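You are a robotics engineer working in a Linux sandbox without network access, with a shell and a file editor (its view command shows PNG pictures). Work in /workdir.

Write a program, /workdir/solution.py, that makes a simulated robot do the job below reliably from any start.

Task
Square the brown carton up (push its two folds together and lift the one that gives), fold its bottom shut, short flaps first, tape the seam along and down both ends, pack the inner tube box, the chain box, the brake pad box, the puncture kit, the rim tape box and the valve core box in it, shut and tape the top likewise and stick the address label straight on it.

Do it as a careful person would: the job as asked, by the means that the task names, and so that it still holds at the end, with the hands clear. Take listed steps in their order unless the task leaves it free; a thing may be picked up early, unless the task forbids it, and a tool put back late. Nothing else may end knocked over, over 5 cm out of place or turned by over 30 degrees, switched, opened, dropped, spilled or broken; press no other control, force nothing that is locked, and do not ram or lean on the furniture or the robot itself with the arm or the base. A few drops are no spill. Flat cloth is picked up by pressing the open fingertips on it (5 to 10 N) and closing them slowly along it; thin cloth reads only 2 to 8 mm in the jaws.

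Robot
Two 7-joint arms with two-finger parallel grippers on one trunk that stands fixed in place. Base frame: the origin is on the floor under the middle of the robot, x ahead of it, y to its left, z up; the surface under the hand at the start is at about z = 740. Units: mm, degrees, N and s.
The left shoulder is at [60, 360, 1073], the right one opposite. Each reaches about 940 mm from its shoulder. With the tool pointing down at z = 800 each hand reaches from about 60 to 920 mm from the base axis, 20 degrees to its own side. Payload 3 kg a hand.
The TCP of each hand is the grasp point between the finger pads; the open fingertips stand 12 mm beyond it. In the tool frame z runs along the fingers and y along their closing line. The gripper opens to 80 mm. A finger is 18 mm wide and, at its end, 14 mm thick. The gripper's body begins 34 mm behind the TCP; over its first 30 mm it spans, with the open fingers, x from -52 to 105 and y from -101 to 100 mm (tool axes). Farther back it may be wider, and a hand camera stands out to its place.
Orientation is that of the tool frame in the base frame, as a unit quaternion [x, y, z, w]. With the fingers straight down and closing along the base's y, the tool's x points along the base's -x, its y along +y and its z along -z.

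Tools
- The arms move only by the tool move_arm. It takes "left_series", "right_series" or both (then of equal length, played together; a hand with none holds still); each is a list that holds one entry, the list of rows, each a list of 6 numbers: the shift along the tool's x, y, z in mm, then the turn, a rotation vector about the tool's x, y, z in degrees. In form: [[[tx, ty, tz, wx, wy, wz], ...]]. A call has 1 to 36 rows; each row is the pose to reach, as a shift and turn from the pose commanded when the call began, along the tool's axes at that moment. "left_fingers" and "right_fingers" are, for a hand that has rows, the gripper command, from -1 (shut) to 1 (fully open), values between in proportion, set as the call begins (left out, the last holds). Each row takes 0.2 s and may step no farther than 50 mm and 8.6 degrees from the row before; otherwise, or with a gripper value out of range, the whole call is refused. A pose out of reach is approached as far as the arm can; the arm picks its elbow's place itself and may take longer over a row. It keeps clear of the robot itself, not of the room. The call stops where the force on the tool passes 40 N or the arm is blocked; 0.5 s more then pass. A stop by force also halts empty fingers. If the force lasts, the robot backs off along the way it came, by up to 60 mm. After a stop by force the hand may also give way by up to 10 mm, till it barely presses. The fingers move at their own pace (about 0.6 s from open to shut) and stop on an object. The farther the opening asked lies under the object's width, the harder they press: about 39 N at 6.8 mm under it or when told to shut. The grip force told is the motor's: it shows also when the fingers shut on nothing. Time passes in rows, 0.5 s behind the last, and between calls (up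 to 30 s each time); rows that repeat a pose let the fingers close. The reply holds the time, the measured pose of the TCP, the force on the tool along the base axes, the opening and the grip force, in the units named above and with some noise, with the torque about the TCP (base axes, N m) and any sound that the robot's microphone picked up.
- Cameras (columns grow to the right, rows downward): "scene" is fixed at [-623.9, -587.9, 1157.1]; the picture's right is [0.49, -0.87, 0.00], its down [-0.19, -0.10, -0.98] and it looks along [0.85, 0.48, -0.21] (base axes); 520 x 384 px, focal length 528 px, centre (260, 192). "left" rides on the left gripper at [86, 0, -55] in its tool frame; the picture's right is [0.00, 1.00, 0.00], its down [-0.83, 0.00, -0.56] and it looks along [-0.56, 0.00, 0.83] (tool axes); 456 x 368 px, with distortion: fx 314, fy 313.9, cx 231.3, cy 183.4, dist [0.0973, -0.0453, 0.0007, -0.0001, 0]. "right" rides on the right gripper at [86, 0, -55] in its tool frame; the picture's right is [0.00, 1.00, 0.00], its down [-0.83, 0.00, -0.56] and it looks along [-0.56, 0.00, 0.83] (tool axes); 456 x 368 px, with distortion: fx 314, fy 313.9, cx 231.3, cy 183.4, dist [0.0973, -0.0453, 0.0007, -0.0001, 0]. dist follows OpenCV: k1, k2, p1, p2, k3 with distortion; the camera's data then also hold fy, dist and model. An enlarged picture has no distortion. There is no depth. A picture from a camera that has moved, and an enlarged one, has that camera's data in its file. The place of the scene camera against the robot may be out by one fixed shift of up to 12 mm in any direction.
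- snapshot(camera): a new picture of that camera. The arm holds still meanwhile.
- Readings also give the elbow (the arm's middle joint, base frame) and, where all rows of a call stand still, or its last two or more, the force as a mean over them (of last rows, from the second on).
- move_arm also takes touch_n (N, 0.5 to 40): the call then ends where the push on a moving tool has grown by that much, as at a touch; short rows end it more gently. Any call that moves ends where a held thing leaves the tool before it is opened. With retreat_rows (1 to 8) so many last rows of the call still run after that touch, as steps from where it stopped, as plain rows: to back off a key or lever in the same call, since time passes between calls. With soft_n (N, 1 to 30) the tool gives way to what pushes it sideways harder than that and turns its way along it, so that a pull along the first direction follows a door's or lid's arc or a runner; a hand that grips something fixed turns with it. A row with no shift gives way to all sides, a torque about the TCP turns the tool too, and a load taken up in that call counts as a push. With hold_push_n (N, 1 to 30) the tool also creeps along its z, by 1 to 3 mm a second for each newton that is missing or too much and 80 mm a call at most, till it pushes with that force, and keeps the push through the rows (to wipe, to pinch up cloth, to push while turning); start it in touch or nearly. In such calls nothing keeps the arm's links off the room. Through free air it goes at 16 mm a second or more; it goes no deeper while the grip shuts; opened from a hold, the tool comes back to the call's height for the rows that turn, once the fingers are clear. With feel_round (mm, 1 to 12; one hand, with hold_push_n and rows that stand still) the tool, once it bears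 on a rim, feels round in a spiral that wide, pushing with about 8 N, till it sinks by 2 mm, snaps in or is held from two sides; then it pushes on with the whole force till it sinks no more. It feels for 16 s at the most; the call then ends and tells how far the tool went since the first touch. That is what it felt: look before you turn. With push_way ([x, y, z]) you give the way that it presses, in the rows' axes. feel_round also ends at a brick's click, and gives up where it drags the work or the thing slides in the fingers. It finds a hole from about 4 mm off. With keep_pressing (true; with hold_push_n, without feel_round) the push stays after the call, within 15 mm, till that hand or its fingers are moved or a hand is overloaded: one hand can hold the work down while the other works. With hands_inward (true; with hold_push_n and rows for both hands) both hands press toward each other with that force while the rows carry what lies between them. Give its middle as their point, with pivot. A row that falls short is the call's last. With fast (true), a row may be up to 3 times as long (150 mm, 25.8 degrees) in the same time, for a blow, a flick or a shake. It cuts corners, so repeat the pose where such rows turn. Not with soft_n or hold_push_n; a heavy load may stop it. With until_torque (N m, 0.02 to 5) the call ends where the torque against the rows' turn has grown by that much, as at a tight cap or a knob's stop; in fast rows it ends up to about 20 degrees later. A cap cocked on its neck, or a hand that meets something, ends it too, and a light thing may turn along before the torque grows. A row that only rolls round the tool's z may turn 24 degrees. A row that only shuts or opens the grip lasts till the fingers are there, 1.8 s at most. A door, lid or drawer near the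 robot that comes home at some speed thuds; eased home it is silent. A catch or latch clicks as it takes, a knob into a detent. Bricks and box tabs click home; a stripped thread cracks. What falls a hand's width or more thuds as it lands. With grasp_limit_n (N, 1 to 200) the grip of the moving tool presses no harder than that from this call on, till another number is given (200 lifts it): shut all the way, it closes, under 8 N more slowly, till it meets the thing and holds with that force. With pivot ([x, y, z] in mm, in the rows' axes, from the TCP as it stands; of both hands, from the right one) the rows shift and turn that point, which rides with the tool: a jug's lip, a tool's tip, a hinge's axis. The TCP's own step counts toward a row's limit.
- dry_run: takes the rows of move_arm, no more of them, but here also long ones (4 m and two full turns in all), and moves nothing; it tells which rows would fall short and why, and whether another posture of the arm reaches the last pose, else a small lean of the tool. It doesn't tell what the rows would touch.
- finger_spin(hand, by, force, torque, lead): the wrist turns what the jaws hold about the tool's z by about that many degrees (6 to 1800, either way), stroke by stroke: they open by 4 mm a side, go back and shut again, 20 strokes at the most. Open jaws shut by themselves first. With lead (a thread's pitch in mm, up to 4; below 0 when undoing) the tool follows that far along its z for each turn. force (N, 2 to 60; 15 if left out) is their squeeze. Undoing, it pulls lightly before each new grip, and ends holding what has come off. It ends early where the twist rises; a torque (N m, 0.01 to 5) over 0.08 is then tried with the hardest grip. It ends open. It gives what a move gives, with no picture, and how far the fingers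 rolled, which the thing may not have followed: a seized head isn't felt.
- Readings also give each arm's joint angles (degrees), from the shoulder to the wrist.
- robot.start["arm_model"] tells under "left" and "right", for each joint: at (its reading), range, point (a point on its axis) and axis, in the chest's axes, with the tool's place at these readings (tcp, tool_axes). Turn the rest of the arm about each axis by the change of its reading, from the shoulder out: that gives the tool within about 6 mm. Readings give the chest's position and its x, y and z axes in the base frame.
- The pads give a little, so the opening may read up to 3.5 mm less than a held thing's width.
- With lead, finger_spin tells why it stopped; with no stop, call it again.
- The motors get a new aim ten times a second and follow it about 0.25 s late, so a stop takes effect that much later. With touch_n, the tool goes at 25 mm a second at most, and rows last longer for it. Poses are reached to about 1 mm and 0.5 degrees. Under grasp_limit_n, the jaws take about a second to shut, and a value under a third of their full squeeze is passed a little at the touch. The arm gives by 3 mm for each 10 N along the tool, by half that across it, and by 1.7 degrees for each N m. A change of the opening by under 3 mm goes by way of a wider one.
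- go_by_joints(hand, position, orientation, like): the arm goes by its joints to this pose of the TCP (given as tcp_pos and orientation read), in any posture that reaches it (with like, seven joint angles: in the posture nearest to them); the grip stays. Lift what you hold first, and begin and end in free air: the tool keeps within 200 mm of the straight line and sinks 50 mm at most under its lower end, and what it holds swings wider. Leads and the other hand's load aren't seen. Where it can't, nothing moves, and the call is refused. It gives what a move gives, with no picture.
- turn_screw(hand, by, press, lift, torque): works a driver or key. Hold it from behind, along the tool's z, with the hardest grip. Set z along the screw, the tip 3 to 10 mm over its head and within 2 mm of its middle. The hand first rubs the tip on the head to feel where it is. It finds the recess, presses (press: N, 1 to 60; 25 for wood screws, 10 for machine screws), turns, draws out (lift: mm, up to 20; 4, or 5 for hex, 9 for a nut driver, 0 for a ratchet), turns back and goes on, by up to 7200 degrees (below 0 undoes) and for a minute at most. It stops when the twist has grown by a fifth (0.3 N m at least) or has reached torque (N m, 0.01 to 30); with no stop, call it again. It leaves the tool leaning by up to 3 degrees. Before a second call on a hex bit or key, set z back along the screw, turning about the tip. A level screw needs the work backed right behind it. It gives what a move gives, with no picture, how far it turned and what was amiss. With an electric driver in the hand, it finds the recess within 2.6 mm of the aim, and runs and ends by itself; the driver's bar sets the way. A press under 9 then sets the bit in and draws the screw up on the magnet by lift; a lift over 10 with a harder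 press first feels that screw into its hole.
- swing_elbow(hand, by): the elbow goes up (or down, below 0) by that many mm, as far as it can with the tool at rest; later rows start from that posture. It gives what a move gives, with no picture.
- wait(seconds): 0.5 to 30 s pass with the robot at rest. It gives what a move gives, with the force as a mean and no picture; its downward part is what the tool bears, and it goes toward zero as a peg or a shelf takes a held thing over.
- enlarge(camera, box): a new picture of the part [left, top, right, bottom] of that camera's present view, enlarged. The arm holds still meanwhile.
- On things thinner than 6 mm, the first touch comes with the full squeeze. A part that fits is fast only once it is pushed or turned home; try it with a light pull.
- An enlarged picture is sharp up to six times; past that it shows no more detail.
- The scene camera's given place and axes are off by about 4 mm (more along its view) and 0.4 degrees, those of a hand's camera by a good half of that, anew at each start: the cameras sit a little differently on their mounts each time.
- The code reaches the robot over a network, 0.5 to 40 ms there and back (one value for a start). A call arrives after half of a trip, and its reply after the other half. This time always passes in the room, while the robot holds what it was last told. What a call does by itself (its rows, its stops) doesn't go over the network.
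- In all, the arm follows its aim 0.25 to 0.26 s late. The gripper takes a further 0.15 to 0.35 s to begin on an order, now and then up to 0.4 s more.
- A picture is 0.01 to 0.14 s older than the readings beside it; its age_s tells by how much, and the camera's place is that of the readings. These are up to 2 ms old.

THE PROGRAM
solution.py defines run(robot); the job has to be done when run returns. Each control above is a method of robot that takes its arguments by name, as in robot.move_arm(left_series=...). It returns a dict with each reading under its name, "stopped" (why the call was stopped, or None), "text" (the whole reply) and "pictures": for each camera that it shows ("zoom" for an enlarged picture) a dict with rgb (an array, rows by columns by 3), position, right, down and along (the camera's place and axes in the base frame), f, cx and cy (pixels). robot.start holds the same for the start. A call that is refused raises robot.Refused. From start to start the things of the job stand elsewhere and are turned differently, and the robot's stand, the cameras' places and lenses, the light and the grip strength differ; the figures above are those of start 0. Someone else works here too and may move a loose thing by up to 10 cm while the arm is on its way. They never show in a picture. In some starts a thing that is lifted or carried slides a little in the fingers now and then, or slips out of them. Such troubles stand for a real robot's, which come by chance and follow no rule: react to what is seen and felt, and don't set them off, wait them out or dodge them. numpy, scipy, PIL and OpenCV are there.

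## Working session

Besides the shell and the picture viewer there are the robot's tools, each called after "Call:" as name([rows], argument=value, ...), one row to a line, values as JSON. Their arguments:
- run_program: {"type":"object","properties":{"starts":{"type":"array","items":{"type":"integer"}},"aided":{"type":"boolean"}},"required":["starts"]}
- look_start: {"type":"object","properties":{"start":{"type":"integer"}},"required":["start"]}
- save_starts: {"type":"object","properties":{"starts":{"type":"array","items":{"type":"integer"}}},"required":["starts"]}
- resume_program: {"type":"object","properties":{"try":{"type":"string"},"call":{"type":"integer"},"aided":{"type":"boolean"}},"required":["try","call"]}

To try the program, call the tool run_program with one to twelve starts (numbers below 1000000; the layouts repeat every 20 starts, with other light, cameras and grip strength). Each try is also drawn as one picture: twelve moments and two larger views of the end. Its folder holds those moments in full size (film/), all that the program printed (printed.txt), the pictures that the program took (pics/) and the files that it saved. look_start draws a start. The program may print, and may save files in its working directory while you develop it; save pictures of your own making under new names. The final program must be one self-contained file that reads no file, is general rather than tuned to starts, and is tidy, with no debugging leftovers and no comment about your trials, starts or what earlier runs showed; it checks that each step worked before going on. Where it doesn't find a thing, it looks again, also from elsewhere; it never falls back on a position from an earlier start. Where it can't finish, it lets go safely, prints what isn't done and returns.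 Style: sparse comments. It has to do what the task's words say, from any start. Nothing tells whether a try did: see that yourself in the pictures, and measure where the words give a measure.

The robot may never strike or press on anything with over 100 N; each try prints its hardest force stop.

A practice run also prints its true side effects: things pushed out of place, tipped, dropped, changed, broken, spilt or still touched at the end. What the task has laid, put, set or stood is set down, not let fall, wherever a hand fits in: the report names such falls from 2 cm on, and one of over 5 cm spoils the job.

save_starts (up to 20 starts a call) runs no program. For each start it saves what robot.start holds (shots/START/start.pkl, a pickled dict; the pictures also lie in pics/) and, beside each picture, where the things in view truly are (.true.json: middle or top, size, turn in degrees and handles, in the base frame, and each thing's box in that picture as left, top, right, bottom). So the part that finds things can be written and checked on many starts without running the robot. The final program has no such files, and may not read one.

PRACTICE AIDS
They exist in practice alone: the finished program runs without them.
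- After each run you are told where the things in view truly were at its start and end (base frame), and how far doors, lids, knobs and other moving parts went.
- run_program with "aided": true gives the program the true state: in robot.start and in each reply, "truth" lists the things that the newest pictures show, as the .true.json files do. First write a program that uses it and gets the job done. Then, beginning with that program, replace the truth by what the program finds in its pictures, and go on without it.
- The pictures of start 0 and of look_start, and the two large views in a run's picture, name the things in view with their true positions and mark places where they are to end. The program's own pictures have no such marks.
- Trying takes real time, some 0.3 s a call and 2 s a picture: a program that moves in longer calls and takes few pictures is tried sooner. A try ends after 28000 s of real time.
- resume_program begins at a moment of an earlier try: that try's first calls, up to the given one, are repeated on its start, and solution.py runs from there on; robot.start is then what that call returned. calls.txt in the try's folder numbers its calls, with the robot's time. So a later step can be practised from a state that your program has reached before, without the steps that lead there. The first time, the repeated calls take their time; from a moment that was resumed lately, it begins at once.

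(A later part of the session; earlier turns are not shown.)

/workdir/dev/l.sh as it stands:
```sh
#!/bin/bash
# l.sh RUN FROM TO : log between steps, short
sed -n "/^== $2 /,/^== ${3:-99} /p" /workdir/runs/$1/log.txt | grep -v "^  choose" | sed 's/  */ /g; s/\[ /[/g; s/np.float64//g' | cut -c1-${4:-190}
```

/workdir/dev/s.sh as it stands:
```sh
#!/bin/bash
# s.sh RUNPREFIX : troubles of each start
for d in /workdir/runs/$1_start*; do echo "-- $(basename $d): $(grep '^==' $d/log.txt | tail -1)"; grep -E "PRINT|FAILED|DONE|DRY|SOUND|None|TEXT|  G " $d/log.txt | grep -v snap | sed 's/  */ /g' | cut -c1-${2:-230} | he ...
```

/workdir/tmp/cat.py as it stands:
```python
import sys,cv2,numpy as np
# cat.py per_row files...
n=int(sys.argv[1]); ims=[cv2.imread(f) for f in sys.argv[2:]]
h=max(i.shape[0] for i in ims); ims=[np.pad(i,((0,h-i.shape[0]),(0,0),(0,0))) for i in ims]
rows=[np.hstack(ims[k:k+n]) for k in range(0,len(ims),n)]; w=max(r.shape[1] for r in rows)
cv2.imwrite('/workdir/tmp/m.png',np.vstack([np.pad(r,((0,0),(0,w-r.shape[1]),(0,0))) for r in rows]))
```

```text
truly, at the start (base frame, mm): inner tube box middle [412.0, 304.0, 761.0], turned 0.0 degrees; brown carton inside top [623.0, 91.0, 818.0], turned 175.0 degrees; chain box middle [429.0, 430.0, 754.0], turned -27.0 degrees; brake pad box middle [334.0, 416.0, 755.0], turned -89.0 degrees; puncture kit middle [533.0, 291.0, 751.0], turned -79.0 degrees; rim tape box middle [613.0, 366.0, 752.0], turned -67.0 degrees; valve core box middle [750.0, 275.0, 752.0], turned 67.0 degrees; address label middle [434.0, -405.0, 815.0], turned -102.0 degrees; sprocket spacer middle [603.0, 505.0, 755.0], turned -90.0 degrees; brown carton left top flap middle [647.0, -41.0, 748.0], turned to 0.0 degrees (shut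 90.0, open 0.0); leaflet middle [869.0, -9.0, 873.0], turned -84.0 degrees; brown carton front top flap middle [612.0, -42.0, 742.0], turned to 0.0 degrees (shut 90.0, open 0.0); brown carton left wall middle [654.0, 43.0, 748.0], turned to 2.0 degrees (shut 90.0, open 0.0); twelve-tooth sprocket middle [613.0, 590.0, 756.0], turned -90.0 degrees; sprocket spacer middle [678.0, 505.0, 755.0], turned -90.0 degrees; spacer rest middle [678.0, 548.0, 747.0], turned -90.0 degrees
truly, at the end (base frame, mm): brown carton middle [560.0, 35.0, 792.0], turned -162.0 degrees; address label middle [547.0, 73.0, 845.0], turned -72.0 degrees; brown carton back top flap middle [524.0, 145.0, 843.0], turned to 90.1 degrees (shut 90.0, open 0.0); brown carton front top flap middle [549.0, 72.0, 843.0], turned to 90.2 degrees (shut 90.0, open 0.0); brown carton right top flap middle [466.0, 86.0, 839.0], turned to 89.9 degrees (shut 90.0, open 0.0); brown carton left top flap middle [606.0, 131.0, 839.0], turned to 89.9 degrees (shut 90.0, open 0.0); brown carton back wall middle [512.0, 181.0, 792.0], turned to 90.4 degrees (shut 90.0, open 0.0); brown carton right wall middle [430.0, 74.0, 792.0], turned to 89.6 degrees (shut 90.0, open 0.0); brown carton left wall middle [642.0, 143.0, 792.0], turned to 89.6 degrees (shut 90.0, open 0.0); red tape gun middle [490.0, -261.0, 769.0], turned 2.0 degrees; sprocket spacer middle [603.0, 505.0, 755.0], turned -90.0 degrees; leaflet middle [874.0, -10.0, 873.0], turned -84.0 degrees; sprocket spacer middle [678.0, 505.0, 755.0], turned -90.0 degrees
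truly, parts that move: brown carton left top flap turns from 90 (shut) to 0 (open) degrees: 0 at the start, -128.3 to 130.1 on the way, 89.9 at the end; brown carton front top flap turns from 90 (shut) to 0 (open) degrees: 0 at the start, -115.6 to 90.5 on the way, 90.2 at the end; brown carton left wall turns from 90 (shut) to 0 (open) degrees: 2 at the start, 2 to 133.9 on the way, 89.6 at the end; brown carton back bottom flap turns from 90 (shut) to 0 (open) degrees: 0 at the start, 0 to 90 on the way, 90 at the end; brown carton right bottom flap turns from 90 (shut) to 0 (open) degrees: -0 at the start, -0 to 159.4 on the way, 89.7 at the end; brown carton front bottom flap turns from 90 (shut) to 0 (open) degrees: 0 at the start, 0 to 90.3 on the way, 90 at the end; brown carton left bottom flap turns from 90 (shut) to 0 (open) degrees: 0 at the start, 0 to 166.7 on the way, 89.7 at the end; brown carton back wall turns from 90 (shut) to 0 (open) degrees: 178 at the start, 46.1 to 178 on the way, 90.4 at the end
pack the chain box: stopped in row 14 (left hand): the held thing left the tool; the commanded pose is now the measured one

start 112: the program ran to its end; ended at 817 s after 453 calls; force stops 0; side effects: none; picture: runs/083_start112/film.png
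truly, at the start (base frame, mm): brown carton middle [389.0, 35.0, 742.0], turned -76.0 degrees; inner tube box middle [337.0, 233.0, 761.0], turned -1.0 degrees; brown carton inside top [346.0, 24.0, 818.0], turned -76.0 degrees; chain box middle [337.0, 345.0, 754.0], turned 37.0 degrees; brake pad box middle [599.0, 81.0, 755.0], turned -121.0 degrees; puncture kit middle [481.0, 350.0, 751.0], turned -135.0 degrees; rim tape box middle [460.0, 236.0, 752.0], turned -105.0 degrees; valve core box middle [653.0, 254.0, 752.0], turned 71.0 degrees; address label middle [454.0, -465.0, 815.0], turned -77.0 degrees; brown carton back top flap middle [511.0, -90.0, 751.0], turned to 0.0 degrees (shut 90.0, open 0.0); brown carton back wall middle [425.0, -111.0, 751.0], turned to 178.0 degrees (shut 90.0, open 0.0); red tape gun middle [435.0, -288.0, 769.0], turned -1.0 degrees; leaflet middle [788.0, -58.0, 873.0], turned -91.0 degrees; brown carton right bottom flap middle [351.0, -165.0, 744.0], turned to -0.0 degrees (shut 90.0, open 0.0); brown carton back bottom flap middle [339.0, -132.0, 751.0], turned to 0.0 degrees (shut 90.0, open 0.0); brown carton front top flap middle [475.0, 56.0, 742.0], turned to 0.0 degrees (shut 90.0, open 0.0)
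truly, at the end (base frame, mm): brown carton middle [492.0, -8.0, 792.0], turned -163.0 degrees; address label middle [482.0, 38.0, 845.0], turned -72.0 degrees; brown carton front top flap middle [481.0, 28.0, 843.0], turned to 90.3 degrees (shut 90.0, open 0.0); brown carton back top flap middle [457.0, 102.0, 843.0], turned to 90.2 degrees (shut 90.0, open 0.0); brown carton right top flap middle [399.0, 43.0, 839.0], turned to 89.9 degrees (shut 90.0, open 0.0); brown carton left top flap middle [540.0, 87.0, 839.0], turned to 89.9 degrees (shut 90.0, open 0.0); brown carton back wall middle [446.0, 138.0, 792.0], turned to 90.2 degrees (shut 90.0, open 0.0); brown carton right wall middle [362.0, 32.0, 792.0], turned to 89.8 degrees (shut 90.0, open 0.0); brown carton left wall middle [576.0, 98.0, 792.0], turned to 89.8 degrees (shut 90.0, open 0.0); red tape gun middle [443.0, -293.0, 769.0], turned -2.0 degrees; leaflet middle [788.0, -58.0, 873.0], turned -91.0 degrees; sprocket spacer middle [553.0, 455.0, 755.0], turned -90.0 degrees; sprocket spacer middle [628.0, 455.0, 755.0], turned -90.0 degrees
truly, parts that move: brown carton back top flap turns from 90 (shut) to 0 (open) degrees: 0 at the start, -117.5 to 90.3 on the way, 90.2 at the end; brown carton back wall turns from 90 (shut) to 0 (open) degrees: 178 at the start, 46.2 to 178 on the way, 90.2 at the end; brown carton right bottom flap turns from 90 (shut) to 0 (open) degrees: -0 at the start, -0 to 162 on the way, 89.7 at the end; brown carton back bottom flap turns from 90 (shut) to 0 (open) degrees: 0 at the start, 0 to 90.2 on the way, 90 at the end; brown carton front top flap turns from 90 (shut) to 0 (open) degrees: 0 at the start, -116 to 90.4 on the way, 90.3 at the end; brown carton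 right top flap turns from 90 (shut) to 0 (open) degrees: -0 at the start, -124.3 to 133.4 on the way, 89.9 at the end; brown carton left top flap turns from 90 (shut) to 0 (open) degrees: 0 at the start, -123.6 to 130.6 on the way, 89.9 at the end; brown carton left wall turns from 90 (shut) to 0 (open) degrees: 2 at the start, 2 to 133.8 on the way, 89.8 at the end

start 113: the program ran to its end; ended at 854 s after 488 calls; force stops 0; side effects: none; picture: runs/083_start113/film.png
truly, at the start (base frame, mm): brown carton middle [525.0, 167.0, 742.0], turned -70.0 degrees; inner tube box middle [465.0, 456.0, 761.0], turned 90.0 degrees; brown carton inside top [483.0, 152.0, 818.0], turned -70.0 degrees; chain box middle [368.0, 450.0, 754.0], turned 26.0 degrees; brake pad box middle [662.0, 454.0, 755.0], turned 1.0 degrees; puncture kit middle [693.0, 346.0, 751.0], turned -44.0 degrees; rim tape box middle [501.0, 345.0, 752.0], turned -154.0 degrees; valve core box middle [562.0, 467.0, 752.0], turned 43.0 degrees; brown carton back bottom flap middle [494.0, -4.0, 751.0], turned to 0.0 degrees (shut 90.0, open 0.0); brown carton back wall middle [577.0, 27.0, 751.0], turned to 178.0 degrees (shut 90.0, open 0.0); brown carton front bottom flap middle [442.0, 137.0, 742.0], turned to 0.0 degrees (shut 90.0, open 0.0); brown carton left bottom flap middle [433.0, 171.0, 748.0], turned to 0.0 degrees (shut 90.0, open 0.0); brown carton back top flap middle [660.0, 57.0, 751.0], turned to 0.0 degrees (shut 90.0, open 0.0); brown carton left wall middle [513.0, 200.0, 748.0], turned to 2.0 degrees (shut 90.0, open 0.0); red tape gun middle [557.0, -188.0, 769.0], turned 4.0 degrees; sprocket spacer middle [603.0, 555.0, 755.0], turned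 -90.0 degrees
truly, at the end (base frame, mm): brown carton middle [511.0, 81.0, 792.0], turned -163.0 degrees; address label middle [505.0, 126.0, 845.0], turned -73.0 degrees; brown carton back top flap middle [474.0, 191.0, 843.0], turned to 90.2 degrees (shut 90.0, open 0.0); brown carton front top flap middle [500.0, 118.0, 843.0], turned to 90.2 degrees (shut 90.0, open 0.0); brown carton left top flap middle [558.0, 175.0, 839.0], turned to 89.9 degrees (shut 90.0, open 0.0); brown carton right top flap middle [416.0, 134.0, 839.0], turned to 89.9 degrees (shut 90.0, open 0.0); brown carton back wall middle [464.0, 228.0, 792.0], turned to 91.4 degrees (shut 90.0, open 0.0); brown carton left wall middle [594.0, 187.0, 792.0], turned to 88.6 degrees (shut 90.0, open 0.0); brown carton right wall middle [380.0, 123.0, 792.0], turned to 88.6 degrees (shut 90.0, open 0.0); red tape gun middle [553.0, -194.0, 769.0], turned 2.0 degrees; sprocket spacer middle [596.0, 528.0, 749.0], turned -75.0 degrees
truly, parts that move: brown carton back bottom flap turns from 90 (shut) to 0 (open) degrees: 0 at the start, 0 to 90.3 on the way, 90 at the end; brown carton back wall turns from 90 (shut) to 0 (open) degrees: 178 at the start, 45.3 to 178 on the way, 91.4 at the end; brown carton front bottom flap turns from 90 (shut) to 0 (open) degrees: 0 at the start, 0 to 90.3 on the way, 90 at the end; brown carton left bottom flap turns from 90 (shut) to 0 (open) degrees: 0 at the start, 0 to 166.3 on the way, 89.7 at the end; brown carton back top flap turns from 90 (shut) to 0 (open) degrees: 0 at the start, -116.6 to 90.3 on the way, 90.2 at the end; brown carton left wall turns from 90 (shut) to 0 (open) degrees: 2 at the start, 2 to 134.7 on the way, 88.6 at the end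; brown carton left top flap turns from 90 (shut) to 0 (open) degrees: 0 at the start, -125.2 to 135.1 on the way, 89.9 at the end; brown carton front top flap turns from 90 (shut) to 0 (open) degrees: 0 at the start, -118.8 to 90.4 on the way, 90.2 at the end
pack the valve core box: stopped in row 7 (left hand): the held thing left the tool; the commanded pose is now the measured one
pack the valve core box: the fingers do not get round the valve core box

start 114: the program ran to its end; ended at 792 s after 450 calls; force stops 0; side effects: none; picture: runs/083_start114/film.png
truly, at the start (base frame, mm): inner tube box middle [407.0, 175.0, 761.0], turned -11.0 degrees; brown carton inside top [381.0, -29.0, 818.0], turned -77.0 degrees; chain box middle [387.0, 321.0, 754.0], turned 130.0 degrees; brake pad box middle [624.0, 62.0, 755.0], turned 67.0 degrees; puncture kit middle [565.0, 217.0, 751.0], turned -171.0 degrees; rim tape box middle [662.0, 173.0, 752.0], turned 118.0 degrees; valve core box middle [661.0, 323.0, 752.0], turned -150.0 degrees; address label middle [473.0, -501.0, 815.0], turned -103.0 degrees; sprocket spacer middle [603.0, 405.0, 755.0], turned -90.0 degrees; sprocket spacer middle [678.0, 405.0, 755.0], turned -90.0 degrees; spacer rest middle [678.0, 448.0, 747.0], turned -90.0 degrees; twelve-tooth sprocket middle [613.0, 490.0, 756.0], turned -90.0 degrees; sprocket spacer middle [753.0, 405.0, 755.0], turned -90.0 degrees; red tape gun middle [518.0, -327.0, 769.0], turned 10.0 degrees; brown carton back top flap middle [544.0, -145.0, 751.0], turned to 0.0 degrees (shut 90.0, open 0.0); brown carton back wall middle [458.0, -165.0, 751.0], turned to 178.0 degrees (shut 90.0, open 0.0)
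truly, at the end (base frame, mm): brown carton middle [489.0, -9.0, 792.0], turned -165.0 degrees; address label middle [485.0, 34.0, 845.0], turned -75.0 degrees; brown carton front top flap middle [479.0, 28.0, 843.0], turned to 90.2 degrees (shut 90.0, open 0.0); brown carton back top flap middle [453.0, 101.0, 843.0], turned to 90.2 degrees (shut 90.0, open 0.0); brown carton right top flap middle [395.0, 46.0, 839.0], turned to 89.9 degrees (shut 90.0, open 0.0); brown carton left top flap middle [538.0, 83.0, 839.0], turned to 89.9 degrees (shut 90.0, open 0.0); brown carton back wall middle [443.0, 138.0, 792.0], turned to 92.3 degrees (shut 90.0, open 0.0); brown carton right wall middle [358.0, 35.0, 792.0], turned to 87.7 degrees (shut 90.0, open 0.0); brown carton left wall middle [574.0, 94.0, 792.0], turned to 87.7 degrees (shut 90.0, open 0.0); red tape gun middle [515.0, -332.0, 769.0], turned 9.0 degrees; sprocket spacer middle [603.0, 405.0, 755.0], turned -90.0 degrees; sprocket spacer middle [678.0, 405.0, 755.0], turned -90.0 degrees
truly, parts that move: brown carton back top flap turns from 90 (shut) to 0 (open) degrees: 0 at the start, -126.4 to 90.3 on the way, 90.2 at the end; brown carton back wall turns from 90 (shut) to 0 (open) degrees: 178 at the start, 45.7 to 178 on the way, 92.3 at the end; brown carton right bottom flap turns from 90 (shut) to 0 (open) degrees: -0 at the start, -0 to 166.7 on the way, 89.7 at the end; brown carton back bottom flap turns from 90 (shut) to 0 (open) degrees: 0 at the start, 0 to 90.2 on the way, 90 at the end; brown carton left top flap turns from 90 (shut) to 0 (open) degrees: 0 at the start, -126.3 to 133.1 on the way, 89.9 at the end; brown carton front top flap turns from 90 (shut) to 0 (open) degrees: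 0 at the start, -114.5 to 90.4 on the way, 90.2 at the end; brown carton left wall turns from 90 (shut) to 0 (open) degrees: 2 at the start, 2 to 134.3 on the way, 87.7 at the end; brown carton left bottom flap turns from 90 (shut) to 0 (open) degrees: 0 at the start, 0 to 162.2 on the way, 89.7 at the end

start 115: the program ran to its end; ended at 811 s after 449 calls; force stops 0; side effects: none; picture: runs/083_start115/film.png
truly, at the start (base frame, mm): brown carton middle [425.0, 29.0, 742.0], turned -78.0 degrees; inner tube box middle [499.0, 229.0, 761.0], turned -161.0 degrees; brown carton inside top [381.0, 19.0, 818.0], turned -78.0 degrees; chain box middle [469.0, 378.0, 754.0], turned 1.0 degrees; brake pad box middle [693.0, 265.0, 755.0], turned 96.0 degrees; puncture kit middle [678.0, -1.0, 751.0], turned -36.0 degrees; rim tape box middle [673.0, 110.0, 752.0], turned 51.0 degrees; valve core box middle [617.0, 313.0, 752.0], turned 108.0 degrees; address label middle [402.0, -470.0, 815.0], turned -79.0 degrees; red tape gun middle [473.0, -293.0, 769.0], turned 4.0 degrees; sprocket spacer middle [603.0, 455.0, 755.0], turned -90.0 degrees; brown carton back top flap middle [543.0, -99.0, 751.0], turned to 0.0 degrees (shut 90.0, open 0.0); leaflet middle [881.0, -40.0, 873.0], turned -76.0 degrees; sprocket spacer middle [678.0, 455.0, 755.0], turned -90.0 degrees; twelve-tooth sprocket middle [613.0, 540.0, 756.0], turned -90.0 degrees; brown carton back wall middle [456.0, -118.0, 751.0], turned to 178.0 degrees (shut 90.0, open 0.0)
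truly, at the end (base frame, mm): brown carton middle [512.0, 15.0, 792.0], turned -162.0 degrees; address label middle [500.0, 60.0, 845.0], turned -71.0 degrees; brown carton back top flap middle [477.0, 126.0, 843.0], turned to 90.1 degrees (shut 90.0, open 0.0); brown carton front top flap middle [500.0, 52.0, 843.0], turned to 90.2 degrees (shut 90.0, open 0.0); brown carton left top flap middle [558.0, 112.0, 839.0], turned to 89.9 degrees (shut 90.0, open 0.0); brown carton right top flap middle [419.0, 65.0, 839.0], turned to 89.9 degrees (shut 90.0, open 0.0); brown carton back wall middle [465.0, 162.0, 792.0], turned to 89.3 degrees (shut 90.0, open 0.0); brown carton left wall middle [595.0, 124.0, 792.0], turned to 90.7 degrees (shut 90.0, open 0.0); brown carton right wall middle [382.0, 53.0, 792.0], turned to 90.7 degrees (shut 90.0, open 0.0); red tape gun middle [473.0, -302.0, 769.0], turned -2.0 degrees; sprocket spacer middle [603.0, 455.0, 755.0], turned -90.0 degrees; sprocket spacer middle [678.0, 455.0, 755.0], turned -90.0 degrees
truly, parts that move: brown carton back top flap turns from 90 (shut) to 0 (open) degrees: 0 at the start, -115.9 to 90.3 on the way, 90.1 at the end; brown carton back wall turns from 90 (shut) to 0 (open) degrees: 178 at the start, 47 to 178 on the way, 89.3 at the end; brown carton back bottom flap turns from 90 (shut) to 0 (open) degrees: 0 at the start, 0 to 90.3 on the way, 90 at the end; brown carton right top flap turns from 90 (shut) to 0 (open) degrees: -0 at the start, -125.2 to 136.4 on the way, 89.9 at the end; brown carton right wall turns from 90 (shut) to 0 (open) degrees: 2 at the start, 2 to 91.4 on the way, 90.7 at the end; brown carton left top flap turns from 90 (shut) to 0 (open) degrees: 0 at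 the start, -118.6 to 128.5 on the way, 89.9 at the end; brown carton front top flap turns from 90 (shut) to 0 (open) degrees: 0 at the start, -122.8 to 90.6 on the way, 90.2 at the end; brown carton left wall turns from 90 (shut) to 0 (open) degrees: 2 at the start, 2 to 133 on the way, 90.7 at the end

start 116: the program ran to its end; ended at 782 s after 444 calls; force stops 0; side effects: none; picture: runs/083_start116/film.png
truly, at the start (base frame, mm): brown carton middle [614.0, 18.0, 742.0], turned -92.0 degrees; inner tube box middle [579.0, 225.0, 761.0], turned 163.0 degrees; brown carton inside top [570.0, 20.0, 818.0], turned -92.0 degrees; chain box middle [539.0, 366.0, 754.0], turned -17.0 degrees; brake pad box middle [724.0, 203.0, 755.0], turned -63.0 degrees; puncture kit middle [638.0, 344.0, 751.0], turned 93.0 degrees; rim tape box middle [803.0, 114.0, 752.0], turned -85.0 degrees; valve core box middle [830.0, 219.0, 752.0], turned 37.0 degrees; address label middle [647.0, -467.0, 815.0], turned -96.0 degrees; brown carton back wall middle [609.0, -131.0, 751.0], turned to 178.0 degrees (shut 90.0, open 0.0); brown carton back bottom flap middle [520.0, -128.0, 751.0], turned to 0.0 degrees (shut 90.0, open 0.0); brown carton back top flap middle [697.0, -135.0, 751.0], turned to 0.0 degrees (shut 90.0, open 0.0); brown carton front bottom flap middle [526.0, 22.0, 742.0], turned to 0.0 degrees (shut 90.0, open 0.0); red tape gun middle [664.0, -303.0, 769.0], turned -5.0 degrees; brown carton left wall middle [616.0, 53.0, 748.0], turned to 2.0 degrees (shut 90.0, open 0.0); brown carton left bottom flap middle [531.0, 57.0, 748.0], turned to 0.0 degrees (shut 90.0, open 0.0)
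truly, at the end (base frame, mm): brown carton middle [594.0, -95.0, 792.0], turned -163.0 degrees; address label middle [578.0, -58.0, 845.0], turned -73.0 degrees; brown carton front top flap middle [583.0, -59.0, 843.0], turned to 90.2 degrees (shut 90.0, open 0.0); brown carton back top flap middle [558.0, 15.0, 843.0], turned to 90.2 degrees (shut 90.0, open 0.0); brown carton right top flap middle [500.0, -43.0, 839.0], turned to 89.9 degrees (shut 90.0, open 0.0); brown carton left top flap middle [641.0, -1.0, 839.0], turned to 89.9 degrees (shut 90.0, open 0.0); brown carton back wall middle [547.0, 51.0, 792.0], turned to 91.0 degrees (shut 90.0, open 0.0); brown carton right wall middle [464.0, -54.0, 792.0], turned to 89.0 degrees (shut 90.0, open 0.0); brown carton left wall middle [678.0, 11.0, 792.0], turned to 89.0 degrees (shut 90.0, open 0.0); red tape gun middle [658.0, -313.0, 769.0], turned -5.0 degrees; label feeder middle [673.0, -470.0, 777.0], turned -96.0 degrees
truly, parts that move: brown carton back wall turns from 90 (shut) to 0 (open) degrees: 178 at the start, 45 to 178 on the way, 91 at the end; brown carton back bottom flap turns from 90 (shut) to 0 (open) degrees: 0 at the start, 0 to 90.1 on the way, 90 at the end; brown carton back top flap turns from 90 (shut) to 0 (open) degrees: 0 at the start, -113.7 to 90.3 on the way, 90.2 at the end; brown carton front bottom flap turns from 90 (shut) to 0 (open) degrees: 0 at the start, 0 to 90.2 on the way, 90 at the end; brown carton left wall turns from 90 (shut) to 0 (open) degrees: 2 at the start, 2 to 135 on the way, 89 at the end; brown carton left bottom flap turns from 90 (shut) to 0 (open) degrees: 0 at the start, 0 to 167.3 on the way, 89.7 at the end; brown carton right bottom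 flap turns from 90 (shut) to 0 (open) degrees: -0 at the start, -0 to 159.9 on the way, 89.7 at the end; brown carton right wall turns from 90 (shut) to 0 (open) degrees: 2 at the start, 2 to 91.5 on the way, 89 at the end

start 117: the program ran to its end; ended at 788 s after 437 calls; force stops 0; side effects: none; picture: runs/083_start117/film.png
truly, at the start (base frame, mm): brown carton middle [494.0, 114.0, 742.0], turned -94.0 degrees; inner tube box middle [506.0, 411.0, 761.0], turned 74.0 degrees; brown carton inside top [449.0, 117.0, 818.0], turned -94.0 degrees; chain box middle [378.0, 412.0, 754.0], turned -131.0 degrees; brake pad box middle [405.0, 294.0, 755.0], turned -66.0 degrees; puncture kit middle [636.0, 324.0, 751.0], turned 147.0 degrees; rim tape box middle [701.0, 116.0, 752.0], turned -53.0 degrees; valve core box middle [729.0, 320.0, 752.0], turned -17.0 degrees; address label middle [509.0, -414.0, 815.0], turned -75.0 degrees; sprocket spacer middle [603.0, 505.0, 755.0], turned -90.0 degrees; red tape gun middle [539.0, -227.0, 769.0], turned 7.0 degrees; brown carton back top flap middle [573.0, -41.0, 751.0], turned to 0.0 degrees (shut 90.0, open 0.0); twelve-tooth sprocket middle [613.0, 590.0, 756.0], turned -90.0 degrees; brown carton back wall middle [484.0, -36.0, 751.0], turned to 178.0 degrees (shut 90.0, open 0.0); brown carton right wall middle [482.0, -71.0, 744.0], turned to 2.0 degrees (shut 90.0, open 0.0); sprocket spacer middle [678.0, 505.0, 755.0], turned -90.0 degrees
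truly, at the end (base frame, mm): brown carton middle [559.0, 40.0, 792.0], turned -162.0 degrees; address label middle [545.0, 77.0, 845.0], turned -73.0 degrees; brown carton back top flap middle [524.0, 150.0, 843.0], turned to 90.2 degrees (shut 90.0, open 0.0); brown carton front top flap middle [547.0, 76.0, 843.0], turned to 90.2 degrees (shut 90.0, open 0.0); brown carton left top flap middle [605.0, 135.0, 839.0], turned to 89.9 degrees (shut 90.0, open 0.0); brown carton right top flap middle [465.0, 91.0, 839.0], turned to 89.9 degrees (shut 90.0, open 0.0); brown carton back wall middle [512.0, 186.0, 792.0], turned to 90.0 degrees (shut 90.0, open 0.0); brown carton left wall middle [642.0, 147.0, 792.0], turned to 90.0 degrees (shut 90.0, open 0.0); brown carton right wall middle [429.0, 79.0, 792.0], turned to 90.0 degrees (shut 90.0, open 0.0); red tape gun middle [535.0, -235.0, 769.0], turned 5.0 degrees; sprocket spacer middle [603.0, 505.0, 755.0], turned -90.0 degrees; sprocket spacer middle [678.0, 505.0, 755.0], turned -90.0 degrees
truly, parts that move: brown carton back top flap turns from 90 (shut) to 0 (open) degrees: 0 at the start, -116.8 to 90.3 on the way, 90.2 at the end; brown carton back wall turns from 90 (shut) to 0 (open) degrees: 178 at the start, 46.2 to 178 on the way, 90 at the end; brown carton right wall turns from 90 (shut) to 0 (open) degrees: 2 at the start, 2 to 133.8 on the way, 90 at the end; brown carton left bottom flap turns from 90 (shut) to 0 (open) degrees: 0 at the start, 0 to 163 on the way, 89.7 at the end; brown carton left wall turns from 90 (shut) to 0 (open) degrees: 2 at the start, 2 to 133.8 on the way, 90 at the end; brown carton left top flap turns from 90 (shut) to 0 (open) degrees: 0 at the start, -128.7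 to 135.8 on the way, 89.9 at the end; brown carton right top flap turns from 90 (shut) to 0 (open) degrees: -0 at the start, -121.4 to 129.4 on the way, 89.9 at the end; brown carton front top flap turns from 90 (shut) to 0 (open) degrees: 0 at the start, -117.2 to 90.6 on the way, 90.2 at the end

start 118: the program ran to its end; ended at 874 s after 523 calls; force stops 0; side effects: none; picture: runs/083_start118/film.png
truly, at the start (base frame, mm): brown carton middle [606.0, 203.0, 742.0], turned -79.0 degrees; inner tube box middle [784.0, 269.0, 761.0], turned -107.0 degrees; brown carton inside top [562.0, 194.0, 818.0], turned -79.0 degrees; chain box middle [499.0, 507.0, 754.0], turned -104.0 degrees; brake pad box middle [577.0, 378.0, 755.0], turned 142.0 degrees; puncture kit middle [727.0, 404.0, 751.0], turned -47.0 degrees; rim tape box middle [829.0, 399.0, 752.0], turned -122.0 degrees; valve core box middle [726.0, 484.0, 752.0], turned -177.0 degrees; address label middle [505.0, -300.0, 815.0], turned -91.0 degrees; brown carton back bottom flap middle [547.0, 39.0, 751.0], turned to 0.0 degrees (shut 90.0, open 0.0); brown carton right bottom flap middle [558.0, 5.0, 744.0], turned to -0.0 degrees (shut 90.0, open 0.0); brown carton back wall middle [634.0, 56.0, 751.0], turned to 178.0 degrees (shut 90.0, open 0.0); brown carton front bottom flap middle [519.0, 186.0, 742.0], turned to 0.0 degrees (shut 90.0, open 0.0); brown carton left bottom flap middle [516.0, 221.0, 748.0], turned to 0.0 degrees (shut 90.0, open 0.0); brown carton back top flap middle [722.0, 72.0, 751.0], turned to 0.0 degrees (shut 90.0, open 0.0); red tape gun middle [632.0, -141.0, 769.0], turned 1.0 degrees
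truly, at the end (base frame, mm): brown carton middle [546.0, 60.0, 792.0], turned -164.0 degrees; chain box middle [527.0, 131.0, 799.0], turned 107.0 degrees; address label middle [505.0, -300.0, 815.0], turned -91.0 degrees; brown carton back top flap middle [505.0, 183.0, 872.0], turned to 40.3 degrees (shut 90.0, open 0.0); brown carton front top flap middle [538.0, 86.0, 871.0], turned to 43.9 degrees (shut 90.0, open 0.0); brown carton right top flap middle [450.0, 114.0, 840.0], turned to 88.4 degrees (shut 90.0, open 0.0); brown carton left top flap middle [593.0, 152.0, 840.0], turned to 88.5 degrees (shut 90.0, open 0.0); brown carton back wall middle [498.0, 206.0, 792.0], turned to 92.4 degrees (shut 90.0, open 0.0); brown carton right wall middle [414.0, 103.0, 792.0], turned to 87.6 degrees (shut 90.0, open 0.0); brown carton left wall middle [629.0, 164.0, 792.0], turned to 87.6 degrees (shut 90.0, open 0.0); red tape gun middle [629.0, -211.0, 786.0], turned -23.0 degrees; brown carton back bottom flap middle [508.0, 170.0, 742.0], turned to 90.0 degrees (shut 90.0, open 0.0); label feeder middle [531.0, -301.0, 777.0], turned -91.0 degrees
truly, parts that move: brown carton back bottom flap turns from 90 (shut) to 0 (open) degrees: 0 at the start, 0 to 90.3 on the way, 90 at the end; brown carton right bottom flap turns from 90 (shut) to 0 (open) degrees: -0 at the start, -0 to 162.2 on the way, 89.7 at the end; brown carton back wall turns from 90 (shut) to 0 (open) degrees: 178 at the start, 46.7 to 178 on the way, 92.4 at the end; brown carton front bottom flap turns from 90 (shut) to 0 (open) degrees: 0 at the start, 0 to 90.3 on the way, 90 at the end; brown carton left bottom flap turns from 90 (shut) to 0 (open) degrees: 0 at the start, 0 to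 166.3 on the way, 89.7 at the end; brown carton back top flap turns from 90 (shut) to 0 (open) degrees: 0 at the start, -120.6 to 90.3 on the way, 40.3 at the end; brown carton left wall turns from 90 (shut) to 0 (open) degrees: 2 at the start, 2 to 133.3 on the way, 87.6 at the end; brown carton left top flap turns from 90 (shut) to 0 (open) degrees: 0 at the start, -123.7 to 132 on the way, 88.5 at the end
tape the bottom: stopped in row 8 (right hand): the held thing left the tool; the commanded pose is now the measured one
put the tape gun back: the tape gun is not to be seen
put the tape gun back: the tape gun is not to be seen
put the tape gun back: the tape gun is not to be seen
tape the top: the tape gun is not to be seen
tape the top: the tape gun is not to be seen
tape the top: the tape gun is not to be seen
tape the top: the tape gun is not to be seen
tape the top: the tape gun is not to be seen

start 119: the program ran to its end; ended at 798 s after 449 calls; force stops 0; side effects: none; picture: runs/083_start119/film.png
truly, at the start (base frame, mm): brown carton middle [468.0, -6.0, 742.0], turned -74.0 degrees; inner tube box middle [367.0, 181.0, 761.0], turned -21.0 degrees; brown carton inside top [425.0, -18.0, 818.0], turned -74.0 degrees; chain box middle [392.0, 328.0, 754.0], turned -167.0 degrees; brake pad box middle [490.0, 229.0, 755.0], turned -118.0 degrees; puncture kit middle [651.0, 139.0, 751.0], turned 78.0 degrees; rim tape box middle [646.0, 29.0, 752.0], turned 59.0 degrees; valve core box middle [618.0, 270.0, 752.0], turned -134.0 degrees; address label middle [500.0, -518.0, 815.0], turned -85.0 degrees; brown carton back wall middle [509.0, -150.0, 751.0], turned to 178.0 degrees (shut 90.0, open 0.0); brown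 carton back bottom flap middle [423.0, -175.0, 751.0], turned to 0.0 degrees (shut 90.0, open 0.0); brown carton back top flap middle [594.0, -126.0, 751.0], turned to 0.0 degrees (shut 90.0, open 0.0); brown carton right bottom flap middle [437.0, -207.0, 744.0], turned to -0.0 degrees (shut 90.0, open 0.0); red tape gun middle [497.0, -330.0, 769.0], turned -9.0 degrees; sprocket spacer middle [603.0, 405.0, 755.0], turned -90.0 degrees; brown carton left top flap middle [540.0, 51.0, 748.0], turned to 0.0 degrees (shut 90.0, open 0.0)
truly, at the end (base frame, mm): brown carton middle [514.0, -27.0, 792.0], turned -164.0 degrees; address label middle [508.0, 14.0, 845.0], turned -73.0 degrees; brown carton back top flap middle [477.0, 83.0, 843.0], turned to 90.2 degrees (shut 90.0, open 0.0); brown carton front top flap middle [503.0, 10.0, 843.0], turned to 90.2 degrees (shut 90.0, open 0.0); brown carton left top flap middle [561.0, 66.0, 839.0], turned to 89.9 degrees (shut 90.0, open 0.0); brown carton right top flap middle [419.0, 26.0, 839.0], turned to 89.9 degrees (shut 90.0, open 0.0); brown carton back wall middle [467.0, 119.0, 792.0], turned to 91.6 degrees (shut 90.0, open 0.0); brown carton left wall middle [597.0, 78.0, 792.0], turned to 88.4 degrees (shut 90.0, open 0.0); brown carton right wall middle [383.0, 15.0, 792.0], turned to 88.4 degrees (shut 90.0, open 0.0); red tape gun middle [493.0, -327.0, 769.0], turned -9.0 degrees; sprocket spacer middle [603.0, 405.0, 755.0], turned -90.0 degrees; sprocket spacer middle [678.0, 405.0, 755.0], turned -90.0 degrees
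truly, parts that move: brown carton back wall turns from 90 (shut) to 0 (open) degrees: 178 at the start, 45.4 to 178 on the way, 91.6 at the end; brown carton back bottom flap turns from 90 (shut) to 0 (open) degrees: 0 at the start, 0 to 90.3 on the way, 90 at the end; brown carton back top flap turns from 90 (shut) to 0 (open) degrees: 0 at the start, -116.3 to 90.3 on the way, 90.2 at the end; brown carton right bottom flap turns from 90 (shut) to 0 (open) degrees: -0 at the start, -0 to 162.8 on the way, 89.7 at the end; brown carton left top flap turns from 90 (shut) to 0 (open) degrees: 0 at the start, -123.9 to 131.4 on the way, 89.9 at the end; brown carton front top flap turns from 90 (shut) to 0 (open) degrees: 0 at the start, -119.7 to 90.4 on the way, 90.2 at the end; brown carton left wall turns from 90 (shut) to 0 (open) degrees: 2 at the start, 2 to 134.6 on the way, 88.4 at the end; brown carton left bottom flap turns from 90 (shut) to 0 (open) degrees: 0 at the start, 0 to 165.7 on the way, 89.7 at the end
```

```bash
cd /workdir; dev/s.sh 083 200 14 | grep -v "DONE"
```

```text
-- 083_start101: == 21 press the label down (call 573, 971s)
 G droop 0.6 90 grip 22.9 [ 56.9 -1.4 -16.1]
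PRINT pack the chain box: stopped in row 3 (left hand): the force on the tool passed its limit at 40 N (the readings are from after the stop); the commanded pose is now the measured one
 289 SOUND ['heard: thud']
 G droop 0.3 90 grip 22.6 [ 59.6 -2. -19.6]
PRINT tape the top: the tape does not run along the seam and down both ends
 G droop 1.2 90 grip 23.4 [ 60.2 -2.7 -20.4]
-- 083_start102: == 21 press the label down (call 454, 818s)
 G droop 0.8 89 grip 30.9 [ 57.6 -3.6 -17.5]
PRINT pack the inner tube box: something is in the way
 G droop 2.1 89 grip 31.6 [ 57.7 -2.7 -17. ]
-- 083_start104: == 21 press the label down (call 435, 778s)
 G droop 0.1 90 grip 25.9 [ 65.3 0.4 -26.1]
 G droop -0.4 90 grip 25.9 [ 64.3 0.5 -25.2]
-- 083_start105: == 21 press the label down (call 452, 817s)
 G droop -0.2 88 grip 27.5 [ 56.2 0. -14.8]
 281 SOUND ['heard: thud']
PRINT pack the chain box: stopped in row 14 (left hand): the held thing left the tool; the commanded pose is now the measured one
 292 find_box chain box None 0.2s
 G droop -0.8 87 grip 28.3 [ 55.1 -0.3 -14. ]
-- 083_start112: == 21 press the label down (call 439, 797s)
 G droop 0.1 89 grip 29.3 [ 61.2 -2.7 -21.6]
 G droop -0.9 89 grip 28.9 [ 61.8 -2.5 -23. ]
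-- 083_start113: == 21 press the label down (call 473, 833s)
 G droop 0.0 90 grip 28.4 [ 58.1 -1.7 -17.5]
PRINT pack the valve core box: stopped in row 7 (left hand): the held thing left the tool; the commanded pose is now the measured one
PRINT pack the valve core box: the fingers do not get round the valve core box
 G droop 0.5 89 grip 27.8 [ 56.2 -2. -14.2]
-- 083_start114: == 21 press the label down (call 436, 773s)
 G droop 0.9 90 grip 29.2 [ 58.6 -1.1 -18.3]
 G droop 0.4 90 grip 29.3 [ 59.1 -1.4 -19.1]
-- 083_start115: == 21 press the label down (call 435, 789s)
 G droop 0.3 90 grip 30.0 [ 58.3 -3.9 -16.7]
 G droop 0.9 90 grip 30.0 [ 57.3 -4.3 -16.1]
-- 083_start116: == 21 press the label down (call 430, 762s)
 G droop -0.2 89 grip 41.9 [ 60.4 -0.1 -19.6]
 G droop 0.5 90 grip 42.2 [ 56.7 0.2 -15. ]
-- 083_start117: == 21 press the label down (call 423, 768s)
 G droop 0.5 89 grip 42.0 [ 57.5 -0.8 -16.5]
 G droop 0.7 90 grip 41.9 [ 57.5 -1.5 -16.5]
-- 083_start118: == 19 tape the top (call 411, 710s)
 10 find_box rim tape box None 0.4s
 20 find_box rim tape box None 0.4s
 G droop -0.0 90 grip 37.7 [ 57.2 0.1 -15.7]
 177 SOUND ['heard: thud']
PRINT tape the bottom: stopped in row 8 (right hand): the held thing left the tool; the commanded pose is now the measured one
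 194 find_gun None 1.0s
 196 find_gun None 0.8s
 206 find_gun None 3.0s
PRINT put the tape gun back: the tape gun is not to be seen
 215 find_gun None 1.1s
 217 find_gun None 0.9s
 227 find_gun None 4.4s
PRINT put the tape gun back: the tape gun is not to be seen
 237 find_gun None 1.0s
-- 083_start119: == 21 press the label down (call 434, 777s)
 G droop 0.8 90 grip 33.8 [ 61.2 0.4 -20.9]
 G droop 0.7 90 grip 34.4 [ 61.8 0.3 -21.8]
```

```bash
cd /workdir; grep -E "^ +(17[2-9]|18[0-9]) " runs/083_start118/log.txt | sed 's/  */ /g' | cut -c1-200 | head -9; python3 tmp/cat.py 3 runs/083_start118/v194_gun.png runs/083_start118/v196_gun.png runs/083_start118/end_scene.png; dev/l.sh 083_start101 14 15 170 | head -30; dev/l.sh 083_start102 13 14 170 | head -30
```

```text
 172 move 268s r [ 328 -20 1012] F[ 0.4 -0.3 -4.4] g22 T[ 3 2 21] 
 173 move 270s r [ 362 -6 1170] F[ 0.3 0.1 -4. ] g22 T[ 4 1 12] [5, -22, 19, 146, 92, 86, 36] 
 174 move 271s l [ 537 130 1008] F[ 0. -0.2 -0.6] g50 
 175 move 273s l [ 540 225 1136] F[ 0.4 0.2 -0.6] g50 
 176 move 279s r [ 602 -155 1069] F[-0.6 -0.2 -3.8] g22 T[ 7 22 -7] [-3, 5, 28, 114, -19, 60, 32] 
 177 move 281s l [ 541 225 1136] F[ 0.7 0.1 -0.6] g50 [2, -12, 13, 122, 4, 69, -78] r [ 602 -155 1001] F[ 0.9 -0.7 -1.2] g0 [-2, 10, 26, 119, -24, 52, 37] stopped in row 8 (right hand): the held thing
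 177 SOUND ['heard: thud']
 178 move 282s r [ 599 -150 1062] F[0.3 0. 0.1] g0 
 179 move 283s l [ 541 226 1157] F[ 0.2 0.5 -0.3] g50 
== 14 pack the chain box (call 278, 482s)
 279 move 486s l [366 298 972] F[0.8 -0.6 -0.5] g71 [26, -32, -23, 163, 2, 54, -17] 
 280 move 487s l [366 301 813] F[0.3 0.1 -0.3] g71 
 281 find_box chain box [365.7 294.7 156.9 95. 55. 28. ] err [0.7 -0.3] -0.1 0.1s
 282 move 488s l [368 297 813] F[-0.5 0.1 -0.1] g71 
 283 find_box chain box [365.3 294.8 156.9 95. 55. 28. ] err [0.3 -0.2] -0.1 0.1s
 284 move 489s l [368 297 812] F[0. 0.9 -0.3] g73 
 285 move 492s l [368 296 766] F[-0.7 -0.2 -0.3] g73 
 286 move 493s l [368 296 767] F[-1.2 -0.3 3.2] g58 [40, 15, -24, 159, 59, 24, -64] r [430 -400 1081] F[-0.4 0.2 0.3] g80 [3, -32, -8, 148, -5, 64, -2] stopped in row 3 (
PRINT pack the chain box: stopped in row 3 (left hand): the force on the tool passed its limit at 40 N (the readings are from after the stop); the commanded pose is now t
 287 move 494s r [430 -400 1100] F[0. 0.2 0. ] g80 
 288 move 497s l [372 299 986] F[0.4 0.8 -3. ] g58 [29, -33, -26, 161, 0, 57, -15] 
 289 move 501s l [472 40 1104] F[0.4 -0.1 0.2] g80 [52, -7, -15, 121, 0, 64, -52] r [471 -293 1107] F[-0.1 0.3 -0.4] g80 [27, -26, -16, 138, -6, 66, -76] 
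 289 SOUND ['heard: thud']
 291 find_carton [467.1 -129.1 93.4 1.1 -73.5 -67.6 -58. -58.3] err [-0.4 0.2] 0.4 | C[544.0, -125.0, 792.0] y-87.0 t90 btf=-59.4 ftf=-60.9 ltf=-67 lw=90.8 rtf=-63.1 rw=9
 292 move 505s r [431 -400 1081] F[1.2 0.7 -0.5] g80 [2, -32, -8, 148, -4, 63, -2] 
 293 move 508s l [366 296 973] F[-1.7 -0.6 0.2] g71 [29, -32, -25, 162, 1, 55, -16] 
 294 move 510s l [367 297 815] F[-0.2 -0.2 -0.9] g71 
 295 find_box chain box [371. 305.1 158.5 95. 55. 28. ] err [1. 0.1] -0.5 0.1s
 296 move 511s l [373 309 812] F[-0.2 0. -0.6] g71 
 297 find_box chain box [371.4 305. 158.7 95. 55. 28. ] err [1.4 -0. ] -0.3 0.1s
 298 move 512s l [373 309 812] F[0.7 0.2 -0.9] g73 
 299 move 515s l [374 309 767] F[-0.4 0.6 -0.1] g73 
 300 move 517s l [374 309 767] F[0.4 -0.7 -0.7] g58 
 301 move 521s l [467 -128 956] F[0. 0.8 -2. ] g58 [54, 23, -5, 104, 6, 56, 49] 
 302 move 522s l [469 -126 862] F[0. -0.7 -3.2] g58 
 303 move 525s l [468 -125 820] F[1.8 0.5 -2.7] g58 [52, 36, -3, 106, 8, 41, 47] r [431 -400 1081] F[-0.5 -0.2 0.1] g80 [2, -32, -8, 148, -4, 63, -3] stopped in row 13 (l
 304 move 527s l [468 -125 820] F[0.1 0.5 -0.1] g63 
 305 move 529s l [467 -126 928] F[0. -0.4 -0.5] g63 
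== 15 look at the carton (call 305, 529s)
== 13 pack the inner tube box (call 260, 472s)
 261 move 475s l [424 412 968] F[0.3 -0.3 0. ] g66 [12, -18, -18, 151, -12, 56, -60] 
 262 move 477s l [422 413 831] F[0.2 0.4 0.3] g66 
 263 find_box inner tube box [421.6 412.7 117.5 115. 50. 42. ] err [1.6 0.7] 0.5 0.1s
 264 move 478s l [426 413 826] F[-0.1 0.8 0.7] g66 
 265 find_box inner tube box [421.6 412.9 117.6 115. 50. 42. ] err [1.6 0.9] 0.6 0.1s
 266 move 479s l [425 412 826] F[0.5 0.1 0.4] g68 
 267 move 482s l [425 414 780] F[-0.2 0.4 -0.2] g68 
 268 move 484s l [425 414 780] F[-0.1 -0.9 -0.3] g51 
 269 move 487s l [388 5 957] F[0.2 -0.5 -2. ] g51 [32, 1, 14, 134, 7, 51, 37] 
 270 move 488s l [390 6 836] F[-0.7 -0.6 2.4] g51 
 271 move 489s l [389 6 835] F[-0.6 -0.3 -2.1] g51 [32, 17, 13, 136, 2, 34, 38] r [433 -401 1081] F[-0.3 0. -0.6] g80 [-11, -31, 4, 148, 2, 63, -9] stopped in row 2 (left
PRINT pack the inner tube box: something is in the way
 272 move 490s r [433 -400 1100] F[-0.3 -0.5 -1. ] g80 
 273 move 492s l [388 3 985] F[-0.2 -0.3 -2. ] g51 
 274 move 495s l [426 416 963] F[0.1 0.1 -2.4] g51 [10, -16, -18, 151, -11, 56, -61] 
 275 move 496s l [425 413 832] F[-1.2 0. -1.9] g51 
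 276 move 499s l [425 414 780] F[-0.4 -0.3 0.3] g51 [9, 15, -15, 154, -1, 22, -67] r [433 -400 1101] F[-0.6 0.2 -0.5] g80 [-11, -32, 4, 146, 2, 66, -9] stopped in row 14 
 277 move 501s l [425 414 780] F[0.2 -0.7 0.1] g68 
 278 move 502s l [426 414 891] F[-0.2 0.2 -1. ] g68 
 279 move 506s l [386 166 1106] F[0.3 -0.4 -0.8] g80 [30, -32, 0, 145, 2, 66, -60] r [386 -163 1106] F[0.2 0.5 -0.2] g80 [22, -32, 7, 145, 6, 66, -64] 
 281 find_carton [384.5 1.9 85. -1.4 -71.9 -66. -60.8 -55.5] err [3.7 -0.3] 0.0 | C[461.0, -1.0, 792.0] y-95.0 t90 btf=-61.5 bw=92 ftf=-59 ltf=-66.5 lw=88 rtf=-63 rw=88 0
 282 move 510s r [431 -400 1080] F[0. 0.3 0.1] g80 [-11, -32, 4, 148, 3, 63, -8] 
 283 move 512s l [424 413 966] F[-1.9 0.1 0.3] g66 
 284 move 514s l [424 414 828] F[-0.5 -0.4 -0.1] g66 
 285 find_box inner tube box [425.5 414.4 117.6 115. 50. 42. ] err [1.5 0.4] -0.4 0.1s
 286 move 515s l [429 414 826] F[-1.2 -0.7 1.2] g66 
 287 find_box inner tube box [425.1 414.6 117.6 115. 50. 42. ] err [1.1 0.6] -0.4 0.1s
 288 move 516s l [429 414 826] F[0.5 0.2 0.6] g68 
 289 move 518s l [428 414 780] F[0.3 -1.2 -0.6] g68 
```

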